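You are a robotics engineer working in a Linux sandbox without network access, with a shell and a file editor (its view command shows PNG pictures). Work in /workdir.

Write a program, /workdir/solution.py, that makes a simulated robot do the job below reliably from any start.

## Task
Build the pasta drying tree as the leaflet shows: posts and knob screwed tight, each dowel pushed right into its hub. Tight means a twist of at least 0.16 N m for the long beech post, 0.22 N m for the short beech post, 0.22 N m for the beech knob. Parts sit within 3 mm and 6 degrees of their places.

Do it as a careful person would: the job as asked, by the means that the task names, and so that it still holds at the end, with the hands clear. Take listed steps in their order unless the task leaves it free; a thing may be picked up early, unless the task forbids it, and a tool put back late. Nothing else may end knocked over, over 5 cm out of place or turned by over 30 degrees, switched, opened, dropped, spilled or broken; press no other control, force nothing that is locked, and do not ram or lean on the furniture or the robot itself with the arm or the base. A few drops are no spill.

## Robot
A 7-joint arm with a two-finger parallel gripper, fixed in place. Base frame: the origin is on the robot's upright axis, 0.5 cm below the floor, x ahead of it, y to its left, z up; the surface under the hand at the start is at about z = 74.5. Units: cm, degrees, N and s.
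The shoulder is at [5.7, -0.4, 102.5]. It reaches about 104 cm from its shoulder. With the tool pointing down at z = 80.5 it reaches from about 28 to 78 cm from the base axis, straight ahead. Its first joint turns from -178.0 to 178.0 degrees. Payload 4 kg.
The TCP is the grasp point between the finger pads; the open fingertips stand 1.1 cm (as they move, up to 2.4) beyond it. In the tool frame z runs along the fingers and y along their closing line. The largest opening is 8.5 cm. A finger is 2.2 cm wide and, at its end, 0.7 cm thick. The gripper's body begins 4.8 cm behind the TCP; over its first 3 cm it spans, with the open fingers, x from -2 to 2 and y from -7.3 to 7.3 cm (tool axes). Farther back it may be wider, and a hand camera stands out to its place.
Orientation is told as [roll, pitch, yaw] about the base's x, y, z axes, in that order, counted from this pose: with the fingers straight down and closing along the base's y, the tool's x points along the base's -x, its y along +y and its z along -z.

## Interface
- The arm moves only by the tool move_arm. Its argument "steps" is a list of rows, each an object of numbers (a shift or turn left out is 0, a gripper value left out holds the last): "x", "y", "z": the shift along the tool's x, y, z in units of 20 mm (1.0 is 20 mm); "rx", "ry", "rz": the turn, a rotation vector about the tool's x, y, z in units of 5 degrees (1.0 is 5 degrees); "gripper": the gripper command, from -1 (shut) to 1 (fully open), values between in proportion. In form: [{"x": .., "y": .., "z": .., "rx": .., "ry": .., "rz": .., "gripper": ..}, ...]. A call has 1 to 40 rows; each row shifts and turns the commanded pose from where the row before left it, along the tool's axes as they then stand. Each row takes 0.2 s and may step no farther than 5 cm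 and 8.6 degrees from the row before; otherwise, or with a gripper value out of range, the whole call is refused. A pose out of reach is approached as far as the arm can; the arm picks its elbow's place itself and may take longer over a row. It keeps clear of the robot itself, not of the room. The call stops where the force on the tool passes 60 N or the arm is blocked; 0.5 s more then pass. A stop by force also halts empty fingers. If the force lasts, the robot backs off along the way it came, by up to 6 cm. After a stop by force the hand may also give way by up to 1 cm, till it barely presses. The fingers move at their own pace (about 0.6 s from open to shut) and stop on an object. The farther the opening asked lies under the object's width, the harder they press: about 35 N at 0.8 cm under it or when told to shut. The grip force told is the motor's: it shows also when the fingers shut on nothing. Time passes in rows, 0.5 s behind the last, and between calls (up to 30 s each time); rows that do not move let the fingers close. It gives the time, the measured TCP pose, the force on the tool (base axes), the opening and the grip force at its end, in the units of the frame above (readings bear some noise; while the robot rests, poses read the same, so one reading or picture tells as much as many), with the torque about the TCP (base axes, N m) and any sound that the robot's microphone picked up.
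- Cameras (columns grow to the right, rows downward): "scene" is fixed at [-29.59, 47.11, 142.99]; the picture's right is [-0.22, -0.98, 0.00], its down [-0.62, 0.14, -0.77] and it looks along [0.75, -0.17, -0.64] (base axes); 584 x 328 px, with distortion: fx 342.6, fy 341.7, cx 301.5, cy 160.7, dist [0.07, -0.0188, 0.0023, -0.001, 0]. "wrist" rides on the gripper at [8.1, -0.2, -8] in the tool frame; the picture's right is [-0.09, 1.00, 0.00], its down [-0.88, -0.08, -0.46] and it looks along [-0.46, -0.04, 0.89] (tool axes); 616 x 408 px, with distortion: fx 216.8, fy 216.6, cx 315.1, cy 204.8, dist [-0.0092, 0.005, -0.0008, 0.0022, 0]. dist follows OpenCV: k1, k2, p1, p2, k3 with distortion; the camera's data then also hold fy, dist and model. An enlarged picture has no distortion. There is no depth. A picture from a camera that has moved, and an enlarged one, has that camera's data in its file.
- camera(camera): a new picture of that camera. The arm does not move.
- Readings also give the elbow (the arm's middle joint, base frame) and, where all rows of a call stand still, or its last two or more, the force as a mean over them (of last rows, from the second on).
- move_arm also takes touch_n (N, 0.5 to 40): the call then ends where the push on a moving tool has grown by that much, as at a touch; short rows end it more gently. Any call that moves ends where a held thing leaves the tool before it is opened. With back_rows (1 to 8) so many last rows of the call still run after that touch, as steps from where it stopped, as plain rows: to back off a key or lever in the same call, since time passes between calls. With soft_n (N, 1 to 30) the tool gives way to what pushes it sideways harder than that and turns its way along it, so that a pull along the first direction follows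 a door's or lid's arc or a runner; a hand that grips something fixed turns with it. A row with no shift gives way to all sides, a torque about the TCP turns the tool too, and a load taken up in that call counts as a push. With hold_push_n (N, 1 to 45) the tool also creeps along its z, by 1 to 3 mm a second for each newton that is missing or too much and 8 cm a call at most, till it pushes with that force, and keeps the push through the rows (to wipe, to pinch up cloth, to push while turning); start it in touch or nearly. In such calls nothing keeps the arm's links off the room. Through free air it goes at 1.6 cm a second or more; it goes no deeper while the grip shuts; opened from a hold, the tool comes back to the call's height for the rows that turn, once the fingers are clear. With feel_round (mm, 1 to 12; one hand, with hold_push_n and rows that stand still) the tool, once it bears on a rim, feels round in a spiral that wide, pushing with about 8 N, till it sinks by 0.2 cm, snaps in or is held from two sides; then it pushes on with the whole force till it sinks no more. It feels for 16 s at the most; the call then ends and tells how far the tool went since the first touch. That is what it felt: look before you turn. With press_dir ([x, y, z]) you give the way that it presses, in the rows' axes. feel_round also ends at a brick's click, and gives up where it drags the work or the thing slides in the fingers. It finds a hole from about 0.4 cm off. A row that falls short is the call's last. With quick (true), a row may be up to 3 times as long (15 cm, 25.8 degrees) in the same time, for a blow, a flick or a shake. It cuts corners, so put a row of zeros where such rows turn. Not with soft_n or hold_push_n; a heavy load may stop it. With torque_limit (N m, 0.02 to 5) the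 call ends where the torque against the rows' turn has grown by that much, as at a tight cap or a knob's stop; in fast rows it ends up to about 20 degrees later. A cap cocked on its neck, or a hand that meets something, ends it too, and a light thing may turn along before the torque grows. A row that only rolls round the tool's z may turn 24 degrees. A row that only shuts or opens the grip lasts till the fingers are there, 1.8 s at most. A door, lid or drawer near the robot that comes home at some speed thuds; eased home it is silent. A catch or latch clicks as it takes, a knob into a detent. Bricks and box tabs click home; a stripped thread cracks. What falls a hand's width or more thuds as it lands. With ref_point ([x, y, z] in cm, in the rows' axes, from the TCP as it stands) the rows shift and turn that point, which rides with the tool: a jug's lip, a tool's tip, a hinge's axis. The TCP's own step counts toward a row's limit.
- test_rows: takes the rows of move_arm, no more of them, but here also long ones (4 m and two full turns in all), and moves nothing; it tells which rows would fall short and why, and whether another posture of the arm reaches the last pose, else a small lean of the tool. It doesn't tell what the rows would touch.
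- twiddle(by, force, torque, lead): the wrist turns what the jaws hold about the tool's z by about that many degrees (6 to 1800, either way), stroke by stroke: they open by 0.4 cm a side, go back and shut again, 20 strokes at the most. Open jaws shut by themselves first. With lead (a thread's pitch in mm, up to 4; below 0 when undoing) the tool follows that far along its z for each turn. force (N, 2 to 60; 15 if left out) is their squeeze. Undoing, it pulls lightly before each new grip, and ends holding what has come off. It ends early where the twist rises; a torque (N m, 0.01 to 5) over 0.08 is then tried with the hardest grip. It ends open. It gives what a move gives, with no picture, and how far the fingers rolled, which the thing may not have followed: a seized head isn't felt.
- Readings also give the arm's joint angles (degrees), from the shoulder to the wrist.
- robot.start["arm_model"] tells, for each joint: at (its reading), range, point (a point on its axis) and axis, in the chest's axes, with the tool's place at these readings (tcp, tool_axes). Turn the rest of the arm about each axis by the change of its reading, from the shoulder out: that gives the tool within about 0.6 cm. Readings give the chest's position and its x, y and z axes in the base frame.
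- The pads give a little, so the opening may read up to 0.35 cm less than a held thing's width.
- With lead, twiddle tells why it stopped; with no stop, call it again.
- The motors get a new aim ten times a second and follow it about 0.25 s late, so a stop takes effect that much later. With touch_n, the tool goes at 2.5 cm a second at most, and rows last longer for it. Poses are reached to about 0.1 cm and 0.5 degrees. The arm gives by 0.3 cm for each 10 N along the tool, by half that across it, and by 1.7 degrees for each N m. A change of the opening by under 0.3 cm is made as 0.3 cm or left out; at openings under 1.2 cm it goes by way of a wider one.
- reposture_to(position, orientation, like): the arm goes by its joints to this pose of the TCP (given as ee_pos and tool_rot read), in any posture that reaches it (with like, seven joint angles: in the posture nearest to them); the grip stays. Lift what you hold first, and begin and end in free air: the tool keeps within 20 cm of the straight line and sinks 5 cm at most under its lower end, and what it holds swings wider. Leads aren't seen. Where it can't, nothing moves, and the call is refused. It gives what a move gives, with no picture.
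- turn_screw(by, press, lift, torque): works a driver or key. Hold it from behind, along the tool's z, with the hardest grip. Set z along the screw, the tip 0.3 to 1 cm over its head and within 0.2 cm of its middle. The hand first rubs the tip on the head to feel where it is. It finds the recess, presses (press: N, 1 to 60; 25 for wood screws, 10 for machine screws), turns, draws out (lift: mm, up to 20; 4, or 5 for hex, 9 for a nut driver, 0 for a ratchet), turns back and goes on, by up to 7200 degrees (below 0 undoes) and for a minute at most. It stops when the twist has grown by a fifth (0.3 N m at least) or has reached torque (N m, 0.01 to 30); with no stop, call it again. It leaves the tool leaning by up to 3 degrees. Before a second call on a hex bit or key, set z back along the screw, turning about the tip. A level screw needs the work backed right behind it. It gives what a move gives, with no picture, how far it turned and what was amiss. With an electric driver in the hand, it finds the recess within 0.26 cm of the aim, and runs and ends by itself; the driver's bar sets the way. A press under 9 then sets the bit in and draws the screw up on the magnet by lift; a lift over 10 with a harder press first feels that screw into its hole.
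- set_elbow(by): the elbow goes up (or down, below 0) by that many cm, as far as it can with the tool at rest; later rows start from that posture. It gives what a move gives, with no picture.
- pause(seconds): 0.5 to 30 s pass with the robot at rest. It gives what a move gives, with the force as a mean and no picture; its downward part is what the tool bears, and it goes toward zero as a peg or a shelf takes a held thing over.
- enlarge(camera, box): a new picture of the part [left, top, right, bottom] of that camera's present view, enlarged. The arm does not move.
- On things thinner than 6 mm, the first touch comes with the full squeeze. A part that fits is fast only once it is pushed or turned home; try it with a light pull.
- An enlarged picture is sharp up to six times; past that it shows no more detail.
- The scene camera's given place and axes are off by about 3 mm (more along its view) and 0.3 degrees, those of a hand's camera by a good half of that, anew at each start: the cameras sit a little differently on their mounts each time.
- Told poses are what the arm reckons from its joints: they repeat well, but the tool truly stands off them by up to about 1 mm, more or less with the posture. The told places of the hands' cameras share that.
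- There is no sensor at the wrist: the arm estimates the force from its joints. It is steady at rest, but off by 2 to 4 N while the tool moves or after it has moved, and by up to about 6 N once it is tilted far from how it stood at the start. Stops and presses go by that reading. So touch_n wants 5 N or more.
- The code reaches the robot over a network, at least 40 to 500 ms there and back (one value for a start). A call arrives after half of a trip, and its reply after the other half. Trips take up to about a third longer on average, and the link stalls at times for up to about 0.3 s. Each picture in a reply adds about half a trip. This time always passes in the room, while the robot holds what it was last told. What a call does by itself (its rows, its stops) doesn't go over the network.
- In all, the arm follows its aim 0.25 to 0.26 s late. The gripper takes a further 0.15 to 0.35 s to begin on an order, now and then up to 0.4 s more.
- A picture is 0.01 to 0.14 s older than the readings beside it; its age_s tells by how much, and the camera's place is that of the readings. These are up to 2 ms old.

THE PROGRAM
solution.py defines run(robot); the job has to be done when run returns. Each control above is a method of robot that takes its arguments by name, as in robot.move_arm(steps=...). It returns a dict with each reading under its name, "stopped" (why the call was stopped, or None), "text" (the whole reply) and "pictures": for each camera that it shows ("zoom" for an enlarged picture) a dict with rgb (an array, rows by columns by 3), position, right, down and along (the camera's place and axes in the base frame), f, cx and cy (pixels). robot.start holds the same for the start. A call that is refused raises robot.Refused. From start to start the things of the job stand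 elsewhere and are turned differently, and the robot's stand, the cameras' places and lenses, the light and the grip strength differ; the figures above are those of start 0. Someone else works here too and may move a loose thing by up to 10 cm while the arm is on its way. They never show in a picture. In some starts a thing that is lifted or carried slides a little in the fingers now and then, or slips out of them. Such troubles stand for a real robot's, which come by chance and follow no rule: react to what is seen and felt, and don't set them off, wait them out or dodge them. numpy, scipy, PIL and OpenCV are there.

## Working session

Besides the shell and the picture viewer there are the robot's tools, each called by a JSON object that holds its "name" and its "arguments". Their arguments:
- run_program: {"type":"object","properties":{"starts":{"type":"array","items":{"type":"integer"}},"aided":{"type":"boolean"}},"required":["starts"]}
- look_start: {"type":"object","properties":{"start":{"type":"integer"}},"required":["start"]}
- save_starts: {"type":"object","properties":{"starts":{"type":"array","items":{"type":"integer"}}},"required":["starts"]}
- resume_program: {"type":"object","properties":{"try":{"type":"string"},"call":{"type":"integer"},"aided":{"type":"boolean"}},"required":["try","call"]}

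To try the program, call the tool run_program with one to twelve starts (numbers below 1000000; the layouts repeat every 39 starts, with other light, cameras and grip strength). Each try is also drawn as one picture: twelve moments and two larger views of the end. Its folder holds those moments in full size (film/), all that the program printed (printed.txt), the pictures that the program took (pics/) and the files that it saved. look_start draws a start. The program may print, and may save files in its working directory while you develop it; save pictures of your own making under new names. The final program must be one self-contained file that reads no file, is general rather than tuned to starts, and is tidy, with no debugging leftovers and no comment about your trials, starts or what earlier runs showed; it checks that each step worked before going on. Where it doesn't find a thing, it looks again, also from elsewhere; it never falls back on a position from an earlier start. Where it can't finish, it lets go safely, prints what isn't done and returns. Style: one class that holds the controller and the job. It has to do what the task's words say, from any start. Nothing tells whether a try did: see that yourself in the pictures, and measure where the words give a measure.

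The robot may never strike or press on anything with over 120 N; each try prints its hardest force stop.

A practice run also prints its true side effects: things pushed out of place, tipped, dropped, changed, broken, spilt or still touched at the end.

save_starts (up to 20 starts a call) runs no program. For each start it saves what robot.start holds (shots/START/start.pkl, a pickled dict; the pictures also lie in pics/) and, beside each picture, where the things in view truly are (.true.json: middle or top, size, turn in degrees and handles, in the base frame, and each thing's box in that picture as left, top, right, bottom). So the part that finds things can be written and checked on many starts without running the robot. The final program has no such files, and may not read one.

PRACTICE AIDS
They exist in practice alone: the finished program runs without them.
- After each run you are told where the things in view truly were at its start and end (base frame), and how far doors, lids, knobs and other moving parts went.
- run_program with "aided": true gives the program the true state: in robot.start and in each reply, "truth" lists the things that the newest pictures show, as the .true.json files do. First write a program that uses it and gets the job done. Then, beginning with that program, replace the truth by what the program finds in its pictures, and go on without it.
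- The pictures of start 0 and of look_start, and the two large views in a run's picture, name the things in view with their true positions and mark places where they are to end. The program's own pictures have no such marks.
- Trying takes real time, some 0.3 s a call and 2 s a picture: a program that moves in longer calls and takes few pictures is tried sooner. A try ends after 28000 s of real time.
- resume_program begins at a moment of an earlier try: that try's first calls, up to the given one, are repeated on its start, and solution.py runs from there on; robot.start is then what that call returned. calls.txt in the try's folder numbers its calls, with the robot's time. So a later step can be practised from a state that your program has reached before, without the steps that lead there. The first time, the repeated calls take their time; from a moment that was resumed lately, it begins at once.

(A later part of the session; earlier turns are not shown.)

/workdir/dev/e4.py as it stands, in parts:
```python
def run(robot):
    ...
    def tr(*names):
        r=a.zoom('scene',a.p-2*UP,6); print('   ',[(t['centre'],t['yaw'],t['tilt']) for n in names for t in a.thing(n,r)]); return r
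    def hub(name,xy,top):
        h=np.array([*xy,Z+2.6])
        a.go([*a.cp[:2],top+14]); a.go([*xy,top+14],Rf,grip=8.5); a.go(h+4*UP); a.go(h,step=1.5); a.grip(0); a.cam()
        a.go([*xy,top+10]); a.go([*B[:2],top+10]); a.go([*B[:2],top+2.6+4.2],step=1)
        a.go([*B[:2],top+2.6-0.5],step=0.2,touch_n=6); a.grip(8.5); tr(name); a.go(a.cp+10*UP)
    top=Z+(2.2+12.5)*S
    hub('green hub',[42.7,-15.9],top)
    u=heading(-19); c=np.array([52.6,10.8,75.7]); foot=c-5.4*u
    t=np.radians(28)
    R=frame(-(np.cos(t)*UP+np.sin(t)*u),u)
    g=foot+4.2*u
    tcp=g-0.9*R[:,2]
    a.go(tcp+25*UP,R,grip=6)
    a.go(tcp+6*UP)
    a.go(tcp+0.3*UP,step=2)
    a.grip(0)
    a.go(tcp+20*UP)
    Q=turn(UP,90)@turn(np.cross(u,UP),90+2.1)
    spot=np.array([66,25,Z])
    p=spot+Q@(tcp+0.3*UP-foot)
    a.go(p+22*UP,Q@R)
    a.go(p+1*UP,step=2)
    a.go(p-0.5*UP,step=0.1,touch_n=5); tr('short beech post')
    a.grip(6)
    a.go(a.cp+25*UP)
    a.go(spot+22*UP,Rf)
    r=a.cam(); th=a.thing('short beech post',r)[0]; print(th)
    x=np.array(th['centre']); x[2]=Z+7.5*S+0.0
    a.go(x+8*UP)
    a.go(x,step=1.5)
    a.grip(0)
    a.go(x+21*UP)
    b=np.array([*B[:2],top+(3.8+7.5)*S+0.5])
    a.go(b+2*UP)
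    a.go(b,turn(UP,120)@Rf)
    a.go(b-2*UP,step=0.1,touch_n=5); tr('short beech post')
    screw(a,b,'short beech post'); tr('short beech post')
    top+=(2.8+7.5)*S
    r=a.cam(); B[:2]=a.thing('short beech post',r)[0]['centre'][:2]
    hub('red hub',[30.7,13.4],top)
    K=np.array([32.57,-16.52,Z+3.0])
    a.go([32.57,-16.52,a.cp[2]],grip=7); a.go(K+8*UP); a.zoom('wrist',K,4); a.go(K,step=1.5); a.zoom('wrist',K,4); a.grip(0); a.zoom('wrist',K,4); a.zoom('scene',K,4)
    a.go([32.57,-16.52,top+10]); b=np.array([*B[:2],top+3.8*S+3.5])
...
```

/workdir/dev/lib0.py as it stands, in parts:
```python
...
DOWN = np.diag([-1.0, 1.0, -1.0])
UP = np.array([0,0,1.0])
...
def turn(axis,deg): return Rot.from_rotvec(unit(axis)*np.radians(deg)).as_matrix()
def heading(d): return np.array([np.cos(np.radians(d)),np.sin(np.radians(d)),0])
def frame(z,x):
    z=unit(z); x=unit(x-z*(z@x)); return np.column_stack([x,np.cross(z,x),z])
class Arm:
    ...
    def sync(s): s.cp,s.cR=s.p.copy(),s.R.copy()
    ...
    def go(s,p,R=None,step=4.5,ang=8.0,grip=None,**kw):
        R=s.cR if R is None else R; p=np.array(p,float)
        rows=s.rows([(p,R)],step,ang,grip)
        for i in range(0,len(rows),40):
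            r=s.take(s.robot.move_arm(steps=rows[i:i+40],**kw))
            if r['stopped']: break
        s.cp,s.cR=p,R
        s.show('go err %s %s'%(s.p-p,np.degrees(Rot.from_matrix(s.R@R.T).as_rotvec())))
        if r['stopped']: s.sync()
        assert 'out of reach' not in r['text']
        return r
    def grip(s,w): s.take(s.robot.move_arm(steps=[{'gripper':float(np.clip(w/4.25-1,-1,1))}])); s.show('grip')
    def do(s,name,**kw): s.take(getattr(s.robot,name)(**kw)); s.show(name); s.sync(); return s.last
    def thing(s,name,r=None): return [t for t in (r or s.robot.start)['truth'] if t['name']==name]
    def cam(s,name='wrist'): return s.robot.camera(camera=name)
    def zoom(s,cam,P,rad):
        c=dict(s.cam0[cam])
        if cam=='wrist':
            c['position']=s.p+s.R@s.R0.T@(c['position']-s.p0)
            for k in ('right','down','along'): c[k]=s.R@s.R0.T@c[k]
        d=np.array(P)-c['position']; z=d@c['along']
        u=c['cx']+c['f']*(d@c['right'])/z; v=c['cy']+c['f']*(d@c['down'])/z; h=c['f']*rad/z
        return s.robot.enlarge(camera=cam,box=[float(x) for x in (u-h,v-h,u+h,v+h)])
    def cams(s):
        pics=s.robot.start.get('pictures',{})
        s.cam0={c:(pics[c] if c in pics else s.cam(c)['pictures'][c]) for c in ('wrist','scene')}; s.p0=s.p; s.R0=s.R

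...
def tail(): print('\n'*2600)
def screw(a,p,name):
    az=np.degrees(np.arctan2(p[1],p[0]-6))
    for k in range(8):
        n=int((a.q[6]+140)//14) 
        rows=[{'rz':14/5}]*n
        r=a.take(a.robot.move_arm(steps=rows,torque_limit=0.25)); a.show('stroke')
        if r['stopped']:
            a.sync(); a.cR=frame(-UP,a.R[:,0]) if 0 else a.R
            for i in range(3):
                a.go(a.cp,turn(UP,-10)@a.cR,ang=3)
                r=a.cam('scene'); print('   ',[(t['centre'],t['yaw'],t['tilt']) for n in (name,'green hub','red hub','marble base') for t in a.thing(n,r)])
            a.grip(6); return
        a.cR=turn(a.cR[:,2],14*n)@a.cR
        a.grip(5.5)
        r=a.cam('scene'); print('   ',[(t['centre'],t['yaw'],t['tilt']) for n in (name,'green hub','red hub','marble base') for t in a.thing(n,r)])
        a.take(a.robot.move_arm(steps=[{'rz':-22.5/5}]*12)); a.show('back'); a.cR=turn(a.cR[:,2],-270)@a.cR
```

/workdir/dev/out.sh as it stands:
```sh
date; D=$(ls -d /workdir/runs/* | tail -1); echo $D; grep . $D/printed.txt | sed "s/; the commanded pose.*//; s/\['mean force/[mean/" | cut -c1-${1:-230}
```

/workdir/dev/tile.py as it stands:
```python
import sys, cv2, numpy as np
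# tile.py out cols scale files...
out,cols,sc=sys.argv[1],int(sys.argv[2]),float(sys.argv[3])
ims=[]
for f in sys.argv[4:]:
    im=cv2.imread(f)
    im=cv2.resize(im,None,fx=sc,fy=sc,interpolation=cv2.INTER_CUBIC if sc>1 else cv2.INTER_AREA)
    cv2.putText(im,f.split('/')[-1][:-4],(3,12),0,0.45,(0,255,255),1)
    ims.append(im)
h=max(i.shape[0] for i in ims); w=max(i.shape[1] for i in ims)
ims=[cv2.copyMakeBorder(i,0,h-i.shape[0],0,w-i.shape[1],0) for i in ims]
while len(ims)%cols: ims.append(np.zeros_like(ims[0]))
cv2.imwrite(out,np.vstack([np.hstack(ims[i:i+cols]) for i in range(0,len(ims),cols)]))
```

```bash
cd /workdir
grep -n "" runs/009_start5/calls.txt | sed -n 33,56p | tr '\n' ';'
sed -i "s/        assert 'out of reach' not in r\['text'\]/        assert 'out of reach' not in r['text'] and 'left the' not in r['text'] and 'blocked' not in r['text']/" dev/lib0.py
sed -i "s/s.show('go err %s %s'%(s.p-p,np.degrees(Rot.from_matrix(s.R@R.T).as_rotvec())))/s.show('go err %s'%(s.p-p))/" dev/lib0.py
cat > dev/e5.py <<'E'
def run(robot):
    a=Arm(robot); a.cams(); S=0.959; Z=73.97
    H=np.array([51.58,-4.69,89.45])
    def tr(*names):
        r=a.zoom('scene',H+4*o,3.5); print('   ',[(t['centre'],t['yaw'],t['tilt']) for n in ('green hub','marble base','short dowel') for t in a.thing(n,r) if t['centre'][2]>80 or n[0]=='m']); return r
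    u=heading(13); R=frame(-UP,u); g=np.array([51.6,25.4,75.9])+1.2*u
    a.go(g+25*UP,R,grip=2.4); a.go(g+10*UP-6*u); a.zoom('wrist',g,9); a.go(g+4*UP); a.go(g+1.3*UP,step=1); a.grip(0); a.cam()
    a.go(g+4*UP,step=1)
    a.go(g+24*UP,step=2)
    o=heading(-78); R=frame(-UP,o)
    p=H+o*(2.83+5.5+1.2)+1.3*UP
    a.go(p+2*o+10*UP,R); a.go(p+2*o); a.cam(); a.zoom('wrist',H+3*o,3); tr()
    a.go(p+0.2*o,step=0.5); tr()
    for i in range(9):
        a.go(a.cp-0.3*o,step=0.1); tr()
    a.grip(3); tr()
    a.go(a.cp+8*UP); tr()
    tail()
E
cat dev/lib0.py dev/e5.py > solution.py
```

```text
33:33 108.5 s enlarge;34:34 148.1 s twiddle;35:35 148.2 s enlarge;36:36 148.6 s camera;37:37 148.9 s camera;38:38 150.4 s move_arm;39:39 151.9 s move_arm;40:40 153.7 s move_arm;41:41 154.9 s move_arm;42:42 157.0 s move_arm;43:43 157.2 s camera;44:44 159.0 s move_arm;45:45 160.5 s move_arm;46:46 162.0 s move_arm;47:47 167.4 s move_arm;48:48 168.7 s move_arm;49:49 168.9 s enlarge;50:50 170.3 s move_arm;51:51 172.0 s move_arm;52:52 173.7 s move_arm;53:53 175.0 s move_arm;54:54 176.3 s move_arm;55:55 177.8 s move_arm;56:56 181.7 s move_arm;
```

{"name": "resume_program", "arguments": {"try": "009_start5", "call": 50, "aided": true}}

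```text
start 5: the program ran to its end; ended at 212 s after 40 calls; force stops 0; side effects: none; picture: runs/010_start5/film.png
truly, at the start (base frame, cm): marble base middle [52.0, -4.9, 75.7], turned -88.0 degrees; green hub middle [42.7, -15.9, 75.4], turned -150.0 degrees; short dowel middle [48.7, 37.5, 75.9], turned -77.0 degrees; short dowel middle [49.5, 34.3, 75.9], turned -77.0 degrees; short dowel middle [50.2, 31.3, 75.9], turned -77.0 degrees; short dowel middle [50.9, 28.4, 75.9], turned -77.0 degrees; short dowel middle [51.6, 25.4, 75.9], turned -77.0 degrees; red hub middle [30.7, 13.4, 75.4], turned 98.0 degrees; long dowel middle [37.5, -32.7, 75.9], turned -102.0 degrees; long dowel middle [36.8, -35.7, 75.9], turned -102.0 degrees; long dowel middle [36.2, -38.7, 75.9], turned -102.0 degrees; long dowel middle [35.5, -41.7, 75.9], turned -102.0 degrees; long dowel middle [34.9, -44.7, 75.9], turned -102.0 degrees; long dowel middle [34.2, -47.9, 75.9], turned -102.0 degrees; long beech post middle [53.6, -24.5, 75.7], turned -20.0 degrees; short beech post middle [52.6, 10.8, 75.7], turned -19.0 degrees
truly, at the end (base frame, cm): marble base middle [51.6, -4.7, 75.7], turned -87.0 degrees; green hub middle [51.6, -4.6, 89.5], turned -149.0 degrees; short dowel middle [48.8, 37.5, 75.9], turned -77.0 degrees; short dowel middle [49.5, 34.3, 75.9], turned -77.0 degrees; short dowel middle [50.2, 31.3, 75.9], turned -77.0 degrees; short dowel middle [50.9, 28.5, 75.9], turned -77.0 degrees; short dowel middle [53.0, -11.1, 89.5], turned -168.0 degrees; red hub middle [30.7, 13.4, 75.4], turned 98.0 degrees; long dowel middle [37.5, -32.7, 75.9], turned -102.0 degrees; long dowel middle [36.8, -35.7, 75.9], turned -102.0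 degrees; long dowel middle [36.2, -38.7, 75.9], turned -102.0 degrees; long dowel middle [35.5, -41.7, 75.9], turned -102.0 degrees; long dowel middle [34.9, -44.7, 75.9], turned -102.0 degrees; long dowel middle [34.2, -47.9, 75.9], turned -102.0 degrees; long beech post middle [51.6, -4.7, 84.0], turned -164.0 degrees; short beech post middle [52.6, 10.8, 75.7], turned -19.0 degrees
```

```bash
cd /workdir; sh dev/out.sh 170 | tail -32; P=$(ls -d runs/* | tail -1)/pics; python3 dev/tile.py view/a.png 4 0.75 $(ls $P/*.png | tail -17 | sed -n '1,7p;9p;11p;13p;15p;17p')
```

```text
go err [-0.07  0.08  0.06] t 178.2 p [52.7, 25.75, 79.96] [0.1, -0.1, -166.9] F [-0.7, -0.2, -2.9] M [-0.08, -0.17, -0.09] w 2.39 0.1 q [ 26  46  -4  86   4  48 -19]   
go err [-0.07  0.08  0.01] t 179.5 p [52.7, 25.75, 77.21] [0.1, -0.2, -166.9] F [-1.3, 1.9, 0.3] M [-0.3, -0.22, -0.07] w 2.39 0.1 q [ 26  48  -4  87   4  45 -19]   
grip t 181.5 p [52.76, 25.72, 77.25] [0.0, -0.1, -166.9] F [-1.4, 1.6, 1.5] M [-0.12, -0.12, -0.07] w 1.13 36.0 q [ 26  48  -4  87   4  45 -19]  [mean: [-1.3, 1.96, 0.59]
go err [-0.01 -0.01  0.  ] t 183.2 p [52.76, 25.66, 79.9] [0.1, -0.1, -166.9] F [-0.4, 0.5, -0.7] M [-0.01, -0.08, -0.09] w 1.13 36.8 q [ 26  46  -4  86   4  48 -19]   
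go err [ 0.01  0.01 -0.06] t 185.9 p [52.78, 25.68, 99.84] [0.1, -0.2, -166.9] F [-1.6, 0.7, -1.2] M [-0.15, -0.2, -0.1] w 1.13 36.4 q [ 26  33  -5  70   3  77 -18]   
go err [ 0.01  0.01 -0.01] t 189.0 p [53.99, -15.96, 100.74] [0.1, -0.1, 102.0] F [-1.7, 1.0, -1.0] M [-0.35, -0.32, 0.01] w 1.13 36.5 q [ -6  29  21  76 -10  77 -51]   
go err [0.   0.07 0.04] t 190.3 p [53.98, -15.9, 90.79] [0.0, 0.0, 102.2] F [-1.5, -0.6, -0.4] M [0.05, -0.33, -0.19] w 1.13 37.0 q [ -6  34  20  87 -13  61 -49]   
    [([51.6, -4.7, 89.5], -150.0, 0), ([51.6, -4.7, 75.7], -87.0, 0), ([53.7, -14.8, 89.4], -168.0, 90)]
go err [0.04 0.07 0.01] t 192.7 p [53.64, -14.14, 90.76] [0.1, 0.0, 102.2] F [0.0, 0.2, -0.7] M [-0.09, -0.1, -0.19] w 1.13 37.0 q [ -4  33  20  89 -12  60 -51]   
    [([51.6, -4.7, 89.5], -150.0, 0), ([51.6, -4.7, 75.7], -87.0, 0), ([53.4, -13.0, 89.4], -168.0, 90)]
go err [-0.01  0.07 -0.03] t 194.3 p [53.53, -13.84, 90.72] [0.1, 0.0, 102.2] F [1.1, 0.4, -1.4] M [-0.11, 0.07, -0.22] w 1.13 36.0 q [ -4  33  20  89 -12  60 -51]   
    [([51.6, -4.7, 89.5], -150.0, 0), ([51.6, -4.7, 75.7], -87.0, 0), ([53.3, -12.7, 89.4], -168.0, 90)]
go err [ 0.05 -0.04  0.04] t 195.9 p [53.53, -13.66, 90.79] [0.1, 0.0, 102.2] F [0.1, -2.3, -0.2] M [-0.05, -0.14, -0.17] w 1.13 37.6 q [ -4  33  20  89 -12  60 -51]   
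    [([51.6, -4.6, 89.5], -149.0, 0), ([51.6, -4.7, 75.7], -87.0, 0), ([53.3, -12.5, 89.5], -168.0, 90)]
go err [ 0.03 -0.12  0.08] t 197.6 p [53.45, -13.45, 90.83] [0.1, 0.1, 102.2] F [0.9, -3.7, -0.6] M [-0.13, -0.14, -0.2] w 1.13 36.7 q [ -3  33  20  90 -12  60 -52]   
    [([51.5, -4.6, 89.5], -150.0, 0), ([51.6, -4.7, 75.7], -87.0, 0), ([53.2, -12.3, 89.5], -168.0, 90)]
go err [ 0.05 -0.22  0.05] t 199.2 p [53.4, -13.25, 90.8] [0.1, 0.2, 102.2] F [1.3, -4.6, -0.3] M [-0.21, -0.01, -0.14] w 1.13 36.9 q [ -3  33  20  90 -12  60 -52]   
    [([51.5, -4.6, 89.5], -150.0, 0), ([51.6, -4.7, 75.7], -87.0, 0), ([53.1, -12.1, 89.5], -168.0, 90)]
go err [ 0.05 -0.3   0.08] t 200.8 p [53.34, -13.04, 90.83] [0.0, 0.2, 102.1] F [-0.5, -5.9, 0.6] M [-0.15, -0.26, -0.12] w 1.13 36.6 q [ -3  32  20  90 -12  59 -52]   
    [([51.5, -4.6, 89.5], -150.0, 0), ([51.6, -4.7, 75.7], -87.0, 0), ([53.1, -11.9, 89.5], -168.0, 90)]
go err [ 0.08 -0.35  0.08] t 202.4 p [53.31, -12.8, 90.83] [0.1, 0.2, 102.1] F [0.1, -5.9, 0.3] M [-0.19, -0.03, -0.05] w 1.13 37.2 q [ -2  32  20  90 -12  59 -52]   
    [([51.6, -4.6, 89.5], -149.0, 0), ([51.6, -4.7, 75.7], -87.0, 0), ([53.1, -11.6, 89.5], -168.0, 90)]
go err [ 0.08 -0.29  0.08] t 204.0 p [53.25, -12.44, 90.83] [0.1, 0.2, 102.1] F [0.3, -5.8, -0.1] M [-0.13, -0.04, -0.04] w 1.13 36.6 q [ -2  32  20  91 -12  59 -53]   
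    [([51.6, -4.6, 89.5], -149.0, 0), ([51.6, -4.7, 75.7], -87.0, 0), ([53.0, -11.3, 89.5], -168.0, 90)]
go err [ 0.08 -0.38  0.17] t 205.6 p [53.18, -12.24, 90.92] [0.0, 0.2, 102.1] F [0.0, -7.6, 2.8] M [-0.01, -0.02, -0.06] w 1.13 36.1 q [ -2  32  20  91 -12  59 -53]   
    [([51.5, -4.4, 89.5], -149.0, 1), ([51.5, -4.7, 75.7], -87.0, 1), ([52.9, -11.1, 89.6], -168.0, 90)]
go err [ 0.11 -0.44  0.19] t 207.2 p [53.15, -12.01, 90.94] [0.0, 0.4, 102.2] F [-0.5, -8.0, 2.1] M [-0.11, -0.16, -0.04] w 1.13 36.9 q [ -1  32  20  91 -12  59 -53]   
    [([51.5, -4.4, 89.6], -149.0, 0), ([51.5, -4.7, 75.7], -87.0, 1), ([52.9, -10.9, 89.6], -168.0, 90)]
grip t 209.7 p [53.2, -12.18, 90.87] [0.1, 0.5, 102.1] F [-0.5, 0.4, -0.5] M [-0.13, -0.05, -0.08] w 2.97 0.1 q [ -2  32  20  91 -12  59 -53]  [mean: [-0.47, -0.26, -0.68
    [([51.6, -4.6, 89.5], -149.0, 0), ([51.6, -4.7, 75.7], -87.0, 0), ([53.0, -11.1, 89.5], -168.0, 90)]
go err [-0.04  0.08  0.  ] t 211.1 p [53.0, -11.49, 98.75] [0.0, 0.2, 102.0] F [-1.2, 0.2, -0.7] M [-0.13, -0.23, -0.05] w 2.97 0.0 q [  0  27  21  84 -10  71 -56]   
    [([51.6, -4.6, 89.5], -149.0, 0), ([51.6, -4.7, 75.7], -87.0, 0), ([53.0, -11.1, 89.5], -168.0, 90)]
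```

View /workdir/view/a.png

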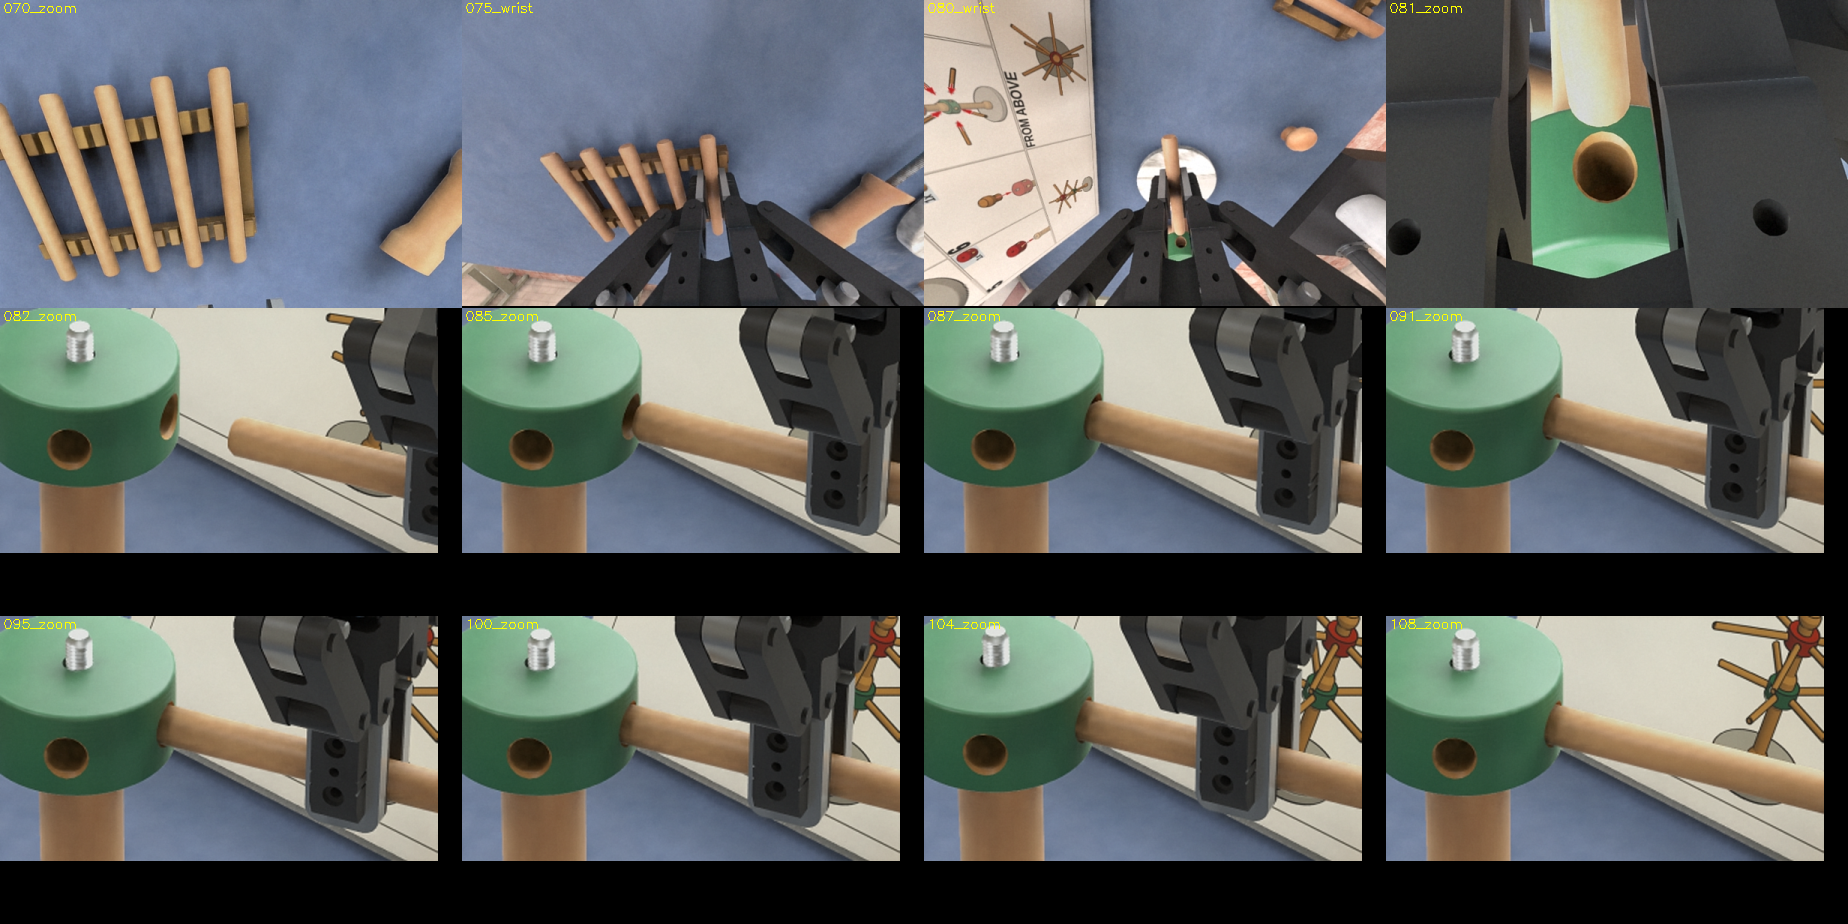

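```bash
cd /workdir
python3 - <<'E'
s=open('dev/e4.py').read()
s=s.replace("    hub('green hub',[42.7,-15.9],top)\n","")
s=s.replace("    a.go(tcp+20*UP)\n","    a.zoom('scene',g,6); a.go(tcp+20*UP,step=2)\n")
s=s.replace("turn(UP,90)@turn(np.cross","turn(UP,10)@turn(np.cross").replace("spot=np.array([66,25,Z])","spot=np.array([66,46,Z])")
s=s.replace("a.go(p+22*UP,Q@R)","a.go(p+15*UP,Q@R)").replace("a.go(a.cp+25*UP)","a.go(a.cp+13*UP)").replace("a.go(spot+22*UP,Rf)","a.go(spot+15*UP,Rf)")
s=s.replace("spot=np.array([66,46,Z])","spot=np.array([66,28,Z])").replace("turn(UP,10)@turn(np.cross","turn(UP,-30)@turn(np.cross")
s=s.replace("turn(UP,120)@Rf","turn(UP,90)@Rf")
open('dev/e4.py','w').write(s)
s=open('dev/lib0.py').read()
s=s[:s.index('def screw')]+'''
def screw(a,p,name):
    def tr():
        r=a.cam('scene'); print('   ',[(t['centre'][2],t['yaw']) for n in (name,'green hub','red hub','marble base') for t in a.thing(n,r)])
    for k in range(9):
        r=a.go(a.cp-0.06*UP,turn(UP,-179)@a.cR,torque_limit=0.25)
        if r['stopped']:
            a.sync(); a.cR=frame(-UP,a.R[:,0]) if 0 else a.R
            tr()
            for i in range(4):
                a.go(a.cp,turn(UP,-10)@a.cR,ang=3); tr()
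            a.grip(6); return
        a.grip(5.5); tr()
        a.go(a.cp,turn(UP,179)@a.cR,ang=23); a.grip(0)
'''
open('dev/lib0.py','w').write(s)
E
cat dev/lib0.py dev/e4.py > solution.py
```

```text
(no output)
```

{"name": "resume_program", "arguments": {"try": "009_start5", "call": 50, "aided": true}}

```text
start 5: the program ran to its end; ended at 396 s after 117 calls; force stops 0; side effects: none; picture: runs/011_start5/film.png
truly, at the start (base frame, cm): marble base middle [52.0, -4.9, 75.7], turned -88.0 degrees; green hub middle [42.7, -15.9, 75.4], turned -150.0 degrees; short dowel middle [48.7, 37.5, 75.9], turned -77.0 degrees; short dowel middle [49.5, 34.3, 75.9], turned -77.0 degrees; short dowel middle [50.2, 31.3, 75.9], turned -77.0 degrees; short dowel middle [50.9, 28.4, 75.9], turned -77.0 degrees; short dowel middle [51.6, 25.4, 75.9], turned -77.0 degrees; red hub middle [30.7, 13.4, 75.4], turned 98.0 degrees; long dowel middle [37.5, -32.7, 75.9], turned -102.0 degrees; long dowel middle [36.8, -35.7, 75.9], turned -102.0 degrees; long dowel middle [36.2, -38.7, 75.9], turned -102.0 degrees; long dowel middle [35.5, -41.7, 75.9], turned -102.0 degrees; long dowel middle [34.9, -44.7, 75.9], turned -102.0 degrees; long dowel middle [34.2, -47.9, 75.9], turned -102.0 degrees; long beech post middle [53.6, -24.5, 75.7], turned -20.0 degrees; short beech post middle [52.6, 10.8, 75.7], turned -19.0 degrees
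truly, at the end (base frame, cm): marble base middle [51.6, -4.7, 75.7], turned -88.0 degrees; green hub middle [51.6, -4.6, 89.5], turned -150.0 degrees; short dowel middle [48.7, 37.5, 75.9], turned -77.0 degrees; short dowel middle [49.5, 34.3, 75.9], turned -77.0 degrees; short dowel middle [50.2, 31.3, 75.9], turned -77.0 degrees; short dowel middle [50.9, 28.4, 75.9], turned -77.0 degrees; short dowel middle [51.6, 25.4, 75.9], turned -77.0 degrees; red hub middle [51.6, -4.7, 99.4], turned 3.0 degrees; long dowel middle [37.5, -32.7, 75.9], turned -102.0 degrees; long dowel middle [36.8, -35.7, 75.9], turned -102.0 degrees; long dowel middle [36.2, -38.7, 75.9], turned -102.0 degrees; long dowel middle [35.5, -41.7, 75.9], turned -102.0 degrees; long dowel middle [34.9, -44.7, 75.9], turned -102.0 degrees; long dowel middle [34.2, -47.9, 75.9], turned -102.0 degrees; long beech post middle [51.6, -4.7, 84.0], turned -164.0 degrees; short beech post middle [51.6, -4.7, 96.2], turned -57.0 degrees
```

```bash
cd /workdir; sh dev/out.sh 300 | grep -B1 "^   \|stopped" | grep -v "^--" | sed 's/go err \[[^]]*\]//; s/\[mean.*//' | cut -c1-210
```

```text
 t 185.8 p [65.16, 29.06, 79.54] [0.0, 64.0, 130.9] F [-0.4, 1.7, 0.9] M [0.01, 0.11, -0.34] w 2.48 36.5 q [  66   79   39   56   27   66 -115]   
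 t 189.4 p [65.12, 29.09, 78.55] [0.0, 63.9, 131.0] F [0.2, 1.4, 1.7] M [0.0, 0.2, -0.33] w 2.48 36.8 q [  65   80   39   56   27   66 -116] stopped in row 14: the force on the tool changed by as much as was as
    [([65.8, 28.3, 79.4], 131.0, 0)]
 t 209.6 p [51.57, -4.65, 99.48] [0.1, 0.0, -90.1] F [-0.1, 0.1, -0.3] M [0.03, -0.09, -0.19] w 3.2 36.5 q [-20  24 -21  87   9  70  88]   
 t 213.6 p [51.54, -4.69, 98.3] [0.0, 0.0, -90.1] F [-0.5, 1.2, -0.6] M [-0.26, -0.05, -0.09] w 3.2 37.5 q [-20  25 -21  88   9  68  88] stopped in row 16: the force on the tool changed by as much as was asked
    [([51.6, -4.7, 96.6], -140.0, 0)]
grip t 222.7 p [51.58, -4.65, 98.29] [-0.1, 0.0, 91.3] F [-0.6, 0.8, -0.4] M [-0.19, 0.03, -0.13] w 5.57 0.1 q [  7  24  19  89  -8  68 -75]  
    [(96.5, 41.0), (89.5, -150.0), (75.4, 98.0), (75.7, -87.0)]
grip t 235.2 p [51.55, -4.71, 98.33] [0.1, -0.1, 91.3] F [-2.3, -0.1, -1.2] M [-0.01, -0.16, -0.06] w 5.57 0.1 q [ -35   31  -46   88   23   72 -103]  
    [(96.5, -137.0), (89.5, -150.0), (75.4, 98.0), (75.7, -87.0)]
grip t 246.9 p [51.56, -4.71, 98.25] [-0.1, 0.1, 91.2] F [0.0, 0.7, -0.8] M [-0.31, -0.04, 0.03] w 5.57 0.0 q [ -36   31  -49   88   24   72 -104]  
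    [(96.4, 43.0), (89.5, -150.0), (75.4, 98.0), (75.7, -87.0)]
grip t 260.2 p [51.55, -4.69, 98.33] [0.0, 0.0, 91.4] F [-1.3, 1.1, -1.4] M [-0.31, -0.2, -0.17] w 5.57 0.0 q [ -38   32  -51   88   26   73 -105]  
    [(96.3, -135.0), (89.5, -150.0), (75.4, 98.0), (75.7, -87.0)]
grip t 265.8 p [51.57, -4.71, 98.31] [0.1, 0.0, -89.5] F [0.3, -0.4, -1.0] M [-0.2, -0.01, -0.19] w 3.2 37.1 q [-47  57 -94  87  57  95  47]  
 t 273.2 p [51.57, -4.68, 98.26] [0.0, 0.1, 124.7] F [-0.5, 0.9, -0.3] M [-0.14, -0.15, 0.01] w 3.2 36.8 q [-42  36 -61  88  33  76 -78] stopped in row 20: the torque grew by the amount asked
    [(96.3, 79.0), (89.5, -150.0), (75.4, 98.0), (75.7, -87.0)]
 t 275.0 p [51.55, -4.67, 98.23] [0.0, 0.1, 114.6] F [-0.9, 0.0, -0.5] M [0.0, -0.31, -0.04] w 3.2 36.6 q [-41  35 -58  88  30  74 -86]   
    [(96.3, 69.0), (89.5, -150.0), (75.4, 98.0), (75.7, -87.0)]
 t 276.8 p [51.56, -4.67, 98.23] [0.0, 0.0, 104.9] F [-1.2, 0.3, -0.7] M [-0.14, -0.18, -0.03] w 3.2 36.7 q [-39  34 -55  88  28  74 -94]   
    [(96.3, 59.0), (89.5, -150.0), (75.4, 98.0), (75.7, -87.0)]
 t 278.6 p [51.55, -4.68, 98.23] [0.0, 0.0, 94.6] F [-0.8, 0.0, -0.4] M [-0.04, -0.07, 0.03] w 3.2 37.0 q [ -39   33  -53   88   27   73 -104]   
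    [(96.3, 49.0), (89.5, -150.0), (75.4, 98.0), (75.7, -87.0)]
 t 280.4 p [51.56, -4.67, 98.22] [0.0, 0.0, 84.6] F [0.0, 0.0, -1.1] M [-0.29, 0.02, -0.09] w 3.2 37.1 q [ -37   32  -50   88   25   72 -112]   
    [(96.3, 39.0), (89.5, -150.0), (75.4, 98.0), (75.7, -87.0)]
grip t 282.1 p [51.56, -4.68, 98.22] [0.0, 0.0, 84.6] F [-0.1, 0.1, -1.1] M [-0.29, 0.03, -0.1] w 6.07 0.1 q [ -37   32  -50   88   25   72 -112]  
    [([51.6, -4.7, 96.3], 39.0, 0)]
 t 299.1 p [51.58, -4.74, 104.67] [-0.2, 0.0, 179.8] F [-0.2, 0.7, -1.1] M [-0.24, -0.05, -0.08] w 5.63 35.7 q [-44  36 -70  79  34  87 -23]   
 t 304.4 p [51.56, -4.69, 100.65] [-0.1, 0.0, 179.8] F [-0.4, 1.1, 1.1] M [-0.22, -0.19, 0.0] w 5.63 36.4 q [-44  38 -69  84  36  81 -26] stopped in row 23: the force on the tool changed by as much as was asked
grip t 305.9 p [51.56, -4.69, 100.65] [-0.1, 0.0, 179.8] F [-0.4, 1.0, 0.9] M [-0.2, -0.17, 0.01] w 8.51 0.1 q [-44  38 -69  84  36  81 -25]  
    [([51.6, -4.7, 99.4], 98.0, 0)]
 t 325.9 p [51.64, -4.64, 104.95] [0.1, 0.1, -89.9] F [-1.1, -0.7, -0.4] M [0.07, -0.26, -0.08] w 3.96 36.9 q [-46  47 -89  78  48  97  55]   
 t 328.3 p [51.64, -4.6, 104.57] [0.1, 0.1, -89.9] F [-1.6, 0.6, -1.1] M [-0.16, -0.26, -0.12] w 3.96 37.0 q [-46  48 -90  79  48  97  55] stopped in row 8: the force on the tool changed by as much as was asked
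    [([51.6, -4.7, 96.3], 39.0, 0)]
grip t 335.6 p [51.65, -4.69, 104.56] [0.2, 0.1, 91.2] F [-0.5, -0.1, -1.6] M [-0.12, -0.1, 0.01] w 5.57 0.1 q [-33  27 -44  79  19  81 -99]  
    [(96.3, 39.0), (89.5, -150.0), (99.4, 98.0), (75.7, -87.0)]
grip t 348.6 p [51.68, -4.65, 104.56] [0.0, 0.0, 91.1] F [-0.7, 0.0, 0.4] M [-0.16, -0.09, -0.15] w 5.57 0.0 q [ -35   28  -47   79   20   81 -100]  
    [(96.2, -50.0), (89.5, -150.0), (99.4, 9.0), (75.7, -87.0)]
grip t 361.5 p [51.68, -4.69, 104.56] [0.2, 0.0, 91.2] F [-1.6, 0.6, -2.2] M [-0.23, -0.24, -0.08] w 5.57 0.0 q [ -36   28  -49   79   21   82 -101]  
    [(96.2, -56.0), (89.5, -150.0), (99.4, 3.0), (75.7, -88.0)]
grip t 375.9 p [51.65, -4.63, 104.62] [-0.1, -0.1, 91.1] F [-1.5, 0.9, -1.0] M [-0.21, -0.22, -0.28] w 5.57 0.0 q [ -37   29  -51   79   22   82 -102]  
    [(96.2, -56.0), (89.5, -150.0), (99.4, 3.0), (75.7, -88.0)]
grip t 381.5 p [51.6, -4.66, 104.59] [0.2, 0.2, -89.6] F [-1.7, 1.1, -0.6] M [-0.44, -0.12, -0.24] w 3.96 36.6 q [-46  52 -96  79  53 101  51]  
 t 384.1 p [51.59, -4.66, 104.58] [0.3, 0.2, -121.4] F [-1.9, -0.4, -1.0] M [-0.07, -0.21, -0.11] w 3.96 36.2 q [-46  47 -89  79  48  96  24] stopped in row 5: the torque grew by the amount asked
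    [(96.2, -56.0), (89.5, -150.0), (99.4, 3.0), (75.7, -88.0)]
 t 385.9 p [51.59, -4.66, 104.58] [0.3, 0.2, -131.3] F [-1.4, 0.6, -0.3] M [-0.22, -0.17, -0.14] w 3.96 36.1 q [-46  46 -87  79  46  95  15]   
    [(96.2, -57.0), (89.5, -150.0), (99.4, 3.0), (75.7, -88.0)]
 t 387.8 p [51.58, -4.66, 104.57] [0.3, 0.2, -141.4] F [-1.5, -1.1, 0.1] M [-0.04, -0.2, -0.11] w 3.96 36.3 q [-46  44 -85  79  45  94   6]   
    [(96.2, -57.0), (89.5, -150.0), (99.4, 3.0), (75.7, -88.0)]
 t 389.6 p [51.58, -4.67, 104.57] [0.3, 0.2, -151.1] F [-0.8, 0.5, 0.2] M [-0.23, -0.14, -0.11] w 3.96 35.6 q [-46  43 -82  79  43  92  -2]   
    [(96.2, -57.0), (89.5, -150.0), (99.4, 3.0), (75.7, -88.0)]
 t 391.4 p [51.58, -4.66, 104.57] [0.3, 0.2, -161.1] F [-1.8, 0.1, 0.4] M [-0.23, -0.4, -0.03] w 3.96 35.9 q [-46  42 -80  79  41  91 -11]   
    [(96.2, -57.0), (89.5, -150.0), (99.4, 3.0), (75.7, -88.0)]
grip t 393.0 p [51.58, -4.66, 104.57] [0.3, 0.2, -161.1] F [-1.7, 0.3, 0.2] M [-0.21, -0.38, -0.07] w 6.07 0.0 q [-46  42 -80  79  41  91 -11]  
    [([51.6, -4.7, 96.2], -57.0, 0)]
```

```bash
cd /workdir
tail -1 runs/011_start5/calls.txt
cat > dev/e6.py <<'E'
def run(robot):
    a=Arm(robot); a.cams(); S=0.959; Z=73.97
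    Rf=turn(UP,180)@DOWN
    a.do('reposture_to',position=[51.58,-4.68,113],orientation=[0,0,180],like=[-6,20,0,70,0,90,6])
    a.go([51.58,-4.68,104.4],Rf,step=2)
    a.do('twiddle',by=720,force=15,torque=0.33,lead=1.25)
    r=a.zoom('scene',a.p,5); print([(t['centre'],t['yaw']) for n in ('short beech post','red hub','marble base') for t in a.thing(n,r)])
    yaw=a.thing('red hub',r)[0]['yaw']; H=np.array(a.thing('red hub',r)[0]['centre']); H[2]=99.35
    a.go(a.cp+7*UP); a.go(a.cp,Rf)
    def tr(*names):
        r=a.zoom('scene',H+4*o,3.5); print('   ',[(t['centre'],t['yaw'],t['tilt']) for n in ('red hub','marble base','long dowel') for t in a.thing(n,r) if t['centre'][2]>80 or n[0]=='m']); return r
    u=heading(-12); R=frame(-UP,u); g=np.array([37.5,-32.7,75.9])-1.0*u
    a.go(g+33*UP,R,grip=2.4); a.go(g+12*UP-6*u); a.zoom('wrist',g,11); a.go(g+4*UP); a.go(g+1.3*UP,step=1); a.grip(0); a.cam()
    a.go(g+4*UP,step=1)
    a.go(g+25*UP,step=2)
    o=heading((yaw+90)%60-90); R=frame(-UP,o)
    p=H+o*(2.83+7.9-1.0)+1.3*UP
    a.go(p+2*o,R); a.cam(); a.zoom('wrist',H+3*o,1.5); tr()
    a.go(p+0.2*o,step=0.5); tr()
    for i in range(9):
        a.go(a.cp-0.3*o,step=0.1); tr()
    a.grip(3); tr()
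    a.go(a.cp+8*UP); tr()
    tail()
E
cat dev/lib0.py dev/e6.py > solution.py
```

```text
167 395.9 s move_arm
```

{"name": "resume_program", "arguments": {"try": "011_start5", "call": 167, "aided": true}}

```text
start 5: the program crashed; ended at 459 s after 8 calls; force stops 0; side effects: none; picture: runs/012_start5/film.png
truly, at the start (base frame, cm): marble base middle [52.0, -4.9, 75.7], turned -88.0 degrees; green hub middle [42.7, -15.9, 75.4], turned -150.0 degrees; short dowel middle [48.7, 37.5, 75.9], turned -77.0 degrees; short dowel middle [49.5, 34.3, 75.9], turned -77.0 degrees; short dowel middle [50.2, 31.3, 75.9], turned -77.0 degrees; short dowel middle [50.9, 28.4, 75.9], turned -77.0 degrees; short dowel middle [51.6, 25.4, 75.9], turned -77.0 degrees; red hub middle [30.7, 13.4, 75.4], turned 98.0 degrees; long dowel middle [37.5, -32.7, 75.9], turned -102.0 degrees; long dowel middle [36.8, -35.7, 75.9], turned -102.0 degrees; long dowel middle [36.2, -38.7, 75.9], turned -102.0 degrees; long dowel middle [35.5, -41.7, 75.9], turned -102.0 degrees; long dowel middle [34.9, -44.7, 75.9], turned -102.0 degrees; long dowel middle [34.2, -47.9, 75.9], turned -102.0 degrees; long beech post middle [53.6, -24.5, 75.7], turned -20.0 degrees; short beech post middle [52.6, 10.8, 75.7], turned -19.0 degrees
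truly, at the end (base frame, cm): marble base middle [51.7, -4.5, 75.7], turned -90.0 degrees; green hub middle [51.7, -4.5, 89.5], turned -153.0 degrees; short dowel middle [48.7, 37.5, 75.9], turned -77.0 degrees; short dowel middle [49.5, 34.3, 75.9], turned -77.0 degrees; short dowel middle [50.2, 31.3, 75.9], turned -77.0 degrees; short dowel middle [50.9, 28.4, 75.9], turned -77.0 degrees; short dowel middle [51.6, 25.4, 75.9], turned -77.0 degrees; red hub middle [51.7, -4.5, 99.4], turned -4.0 degrees; long dowel middle [37.5, -32.7, 75.9], turned -102.0 degrees; long dowel middle [36.8, -35.7, 75.9], turned -102.0 degrees; long dowel middle [36.2, -38.7, 75.9], turned -102.0 degrees; long dowel middle [35.5, -41.7, 75.9], turned -102.0 degrees; long dowel middle [34.9, -44.7, 75.9], turned -102.0 degrees; long dowel middle [34.2, -47.9, 75.9], turned -102.0 degrees; long beech post middle [51.7, -4.5, 84.0], turned -167.0 degrees; short beech post middle [51.7, -4.5, 96.2], turned -60.0 degrees
reposture_to t 400.8 p [51.58, -4.63, 112.99] [-0.1, -0.2, 179.9] F [-0.8, -0.1, 0.3] M [-0.06, -0.16, -0.01] w 6.05 0.1 q [-6 20 -1 66  0 94  6]   
go err [-0.01 -0.05 -0.03] t 402.5 p [51.57, -4.73, 104.37] [0.0, 0.3, 179.9] F [0.0, 0.1, -1.1] M [-0.24, 0.02, -0.03] w 6.05 0.1 q [-7 21 -1 81  0 78  6]   
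twiddle t 455.1 p [51.64, -4.51, 104.12] [0.4, 0.2, -0.1] F [-1.0, 0.6, 0.5] M [-0.12, -0.3, -0.05] w 5.75 0.1 q [  26   26   50   82  -20   82 -155]  ['mean force: [-0.78, 0.43, 0.18]', 'fingers rolled: 720.0', 'strokes: 5'] 
[([51.7, -4.5, 96.2], -60.0), ([51.7, -4.5, 99.4], -4.0), ([51.7, -4.5, 75.7], -90.0)]
go err [-0.04  0.02 -0.01] t 456.6 p [51.6, -4.49, 111.11] [0.4, 0.1, -0.1] F [-1.5, 0.0, -1.7] M [-0.16, -0.28, -0.07] w 5.75 0.1 q [  25   24   51   71  -19   93 -158]   
go err [-0.05  0.04 -0.12] t 458.9 p [51.59, -4.47, 111.0] [0.4, -0.2, -48.8] F [-0.4, 1.4, -0.5] M [-0.32, -0.06, 0.01] w 5.75 0.1 q [  35   52  112   72  -56  117 -175]  ['out of reach, approached as far as the arm can: row 7 (row 7: joint 6, 7 at its end (1 is at the shoulder); short by 0.1 cm and 6.0 degrees)'] 
Traceback (most recent call last):
  File "solution.py", line 90, in run
    a.go(a.cp+7*UP); a.go(a.cp,Rf)
                     ~~~~^^^^^^^^^
  File "solution.py", line 48, in go
    assert 'out of reach' not in r['text'] and 'left the' not in r['text'] and 'blocked' not in r['text']
           ^^^^^^^^^^^^^^^^^^^^^^^^^^^^^^^^^^^^^^^^^^^^^^^^^^^^^^^^^^^^^^^^^^^^^^^^^^^^^^^^^^^^^^^^^^^^^^
AssertionError
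```

```bash
cd /workdir; sh dev/out.sh 300 | sed -n '1p;3,6p';  sh dev/out.sh 150 | tail -26 | sed 's/ t [0-9.]* p \[[^]]*\]//; s/ w .*//'; P=$(ls -d runs/* | tail -1)/pics; python3 dev/tile.py view/a.png 4 0.7 $(ls $P/*.png | tail -18 | sed -n '1,6p;12p;18p')
```

```text
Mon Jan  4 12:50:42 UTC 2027
reposture_to t 400.8 p [51.58, -4.63, 112.99] [-0.1, -0.2, 179.9] F [-0.8, -0.1, 0.3] M [-0.06, -0.16, -0.01] w 6.05 0.1 q [-6 20 -1 66  0 94  6]   
go err [-0.01 -0.05 -0.03] t 402.5 p [51.57, -4.73, 104.37] [0.0, 0.3, 179.9] F [0.0, 0.1, -1.1] M [-0.24, 0.02, -0.03] w 6.05 0.1 q [-7 21 -1 81  0 78  6]   
twiddle t 455.1 p [51.64, -4.51, 104.12] [0.4, 0.2, -0.1] F [-1.0, 0.6, 0.5] M [-0.12, -0.3, -0.05] w 5.75 0.1 q [  26   26   50   82  -20   82 -155]  [mean: [-0.78, 0.43, 0.18]', 'fingers rolled: 720.0', 'strokes: 5'] 
[([51.7, -4.5, 96.2], -60.0), ([51.7, -4.5, 99.4], -4.0), ([51.7, -4.5, 75.7], -90.0)]
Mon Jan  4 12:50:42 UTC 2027
/workdir/runs/012_start5
reposture_to [-0.1, -0.2, 179.9] F [-0.8, -0.1, 0.3] M [-0.06, -0.16, -0.01]
go err [-0.01 -0.05 -0.03] [0.0, 0.3, 179.9] F [0.0, 0.1, -1.1] M [-0.24, 0.02, -0.03]
twiddle [0.4, 0.2, -0.1] F [-1.0, 0.6, 0.5] M [-0.12, -0.3, -0.05]
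[([51.7, -4.5, 96.2], -60.0), ([51.7, -4.5, 99.4], -4.0), ([51.7, -4.5, 75.7], -90.0)]
go err [-0.04  0.02 -0.01] [0.4, 0.1, -0.1] F [-1.5, 0.0, -1.7] M [-0.16, -0.28, -0.07]
go err [-0.05  0.04 -0.12] [0.4, -0.2, -48.8] F [-0.4, 1.4, -0.5] M [-0.32, -0.06, 0.01]
Traceback (most recent call last):
  File "solution.py", line 90, in run
    a.go(a.cp+7*UP); a.go(a.cp,Rf)
                     ~~~~^^^^^^^^^
  File "solution.py", line 48, in go
    assert 'out of reach' not in r['text'] and 'left the' not in r['text'] and 'blocked' not in r['text']
           ^^^^^^^^^^^^^^^^^^^^^^^^^^^^^^^^^^^^^^^^^^^^^^^^^^^^^^^^^^^^^^^^^^^^^^^^^^^^^^^^^^^^^^^^^^^^^^
AssertionError
```

View /workdir/view/a.png

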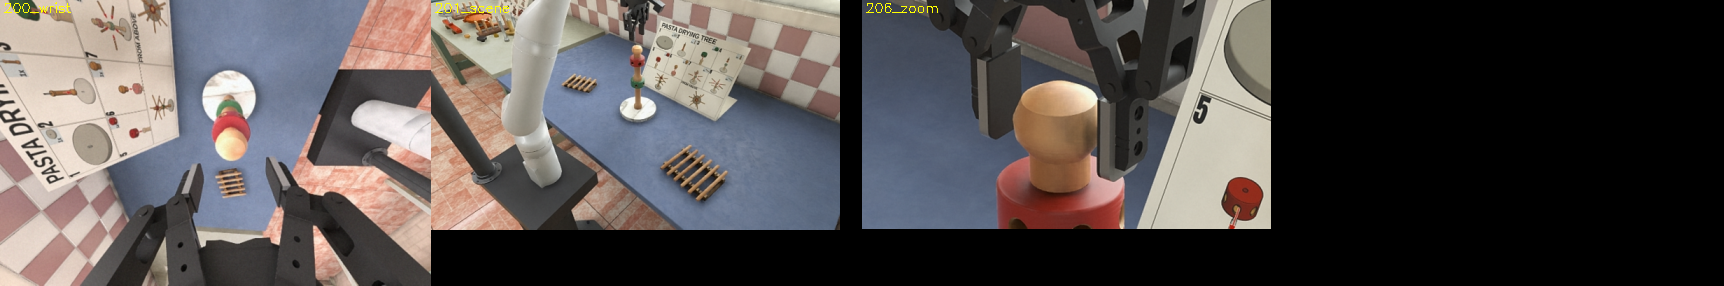

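```bash
cd /workdir; tail -3 runs/012_start5/calls.txt; python3 - <<'E'
s=open('dev/e6.py').read()
i=s.index("    a.do('reposture"); j=s.index("    r=a.zoom('scene',a.p,5)")
s=s[:i]+'''    a.go([51.68,-4.51,110],turn(UP,100)@DOWN); a.go([51.68,-4.51,110],turn(UP,215)@DOWN); a.go([51.68,-4.51,104.1],step=2); a.grip(0)
    for i in range(5):
        a.go(a.cp,turn(UP,-7)@a.cR,ang=3)
        r=a.zoom('scene',a.p,5); print('K',[(t['yaw']) for n in ('short beech post','red hub','marble base') for t in a.thing(n,r)],a.last['moment'],a.last['tool_rot'])
    a.grip(6); print('K',a.last['moment'],a.last['tool_rot'])
'''+s[j:]
open('dev/e6.py','w').write(s)
E
cat dev/lib0.py dev/e6.py > solution.py
```

```text
173 455.3 s enlarge
174 456.6 s move_arm
175 458.9 s move_arm
```

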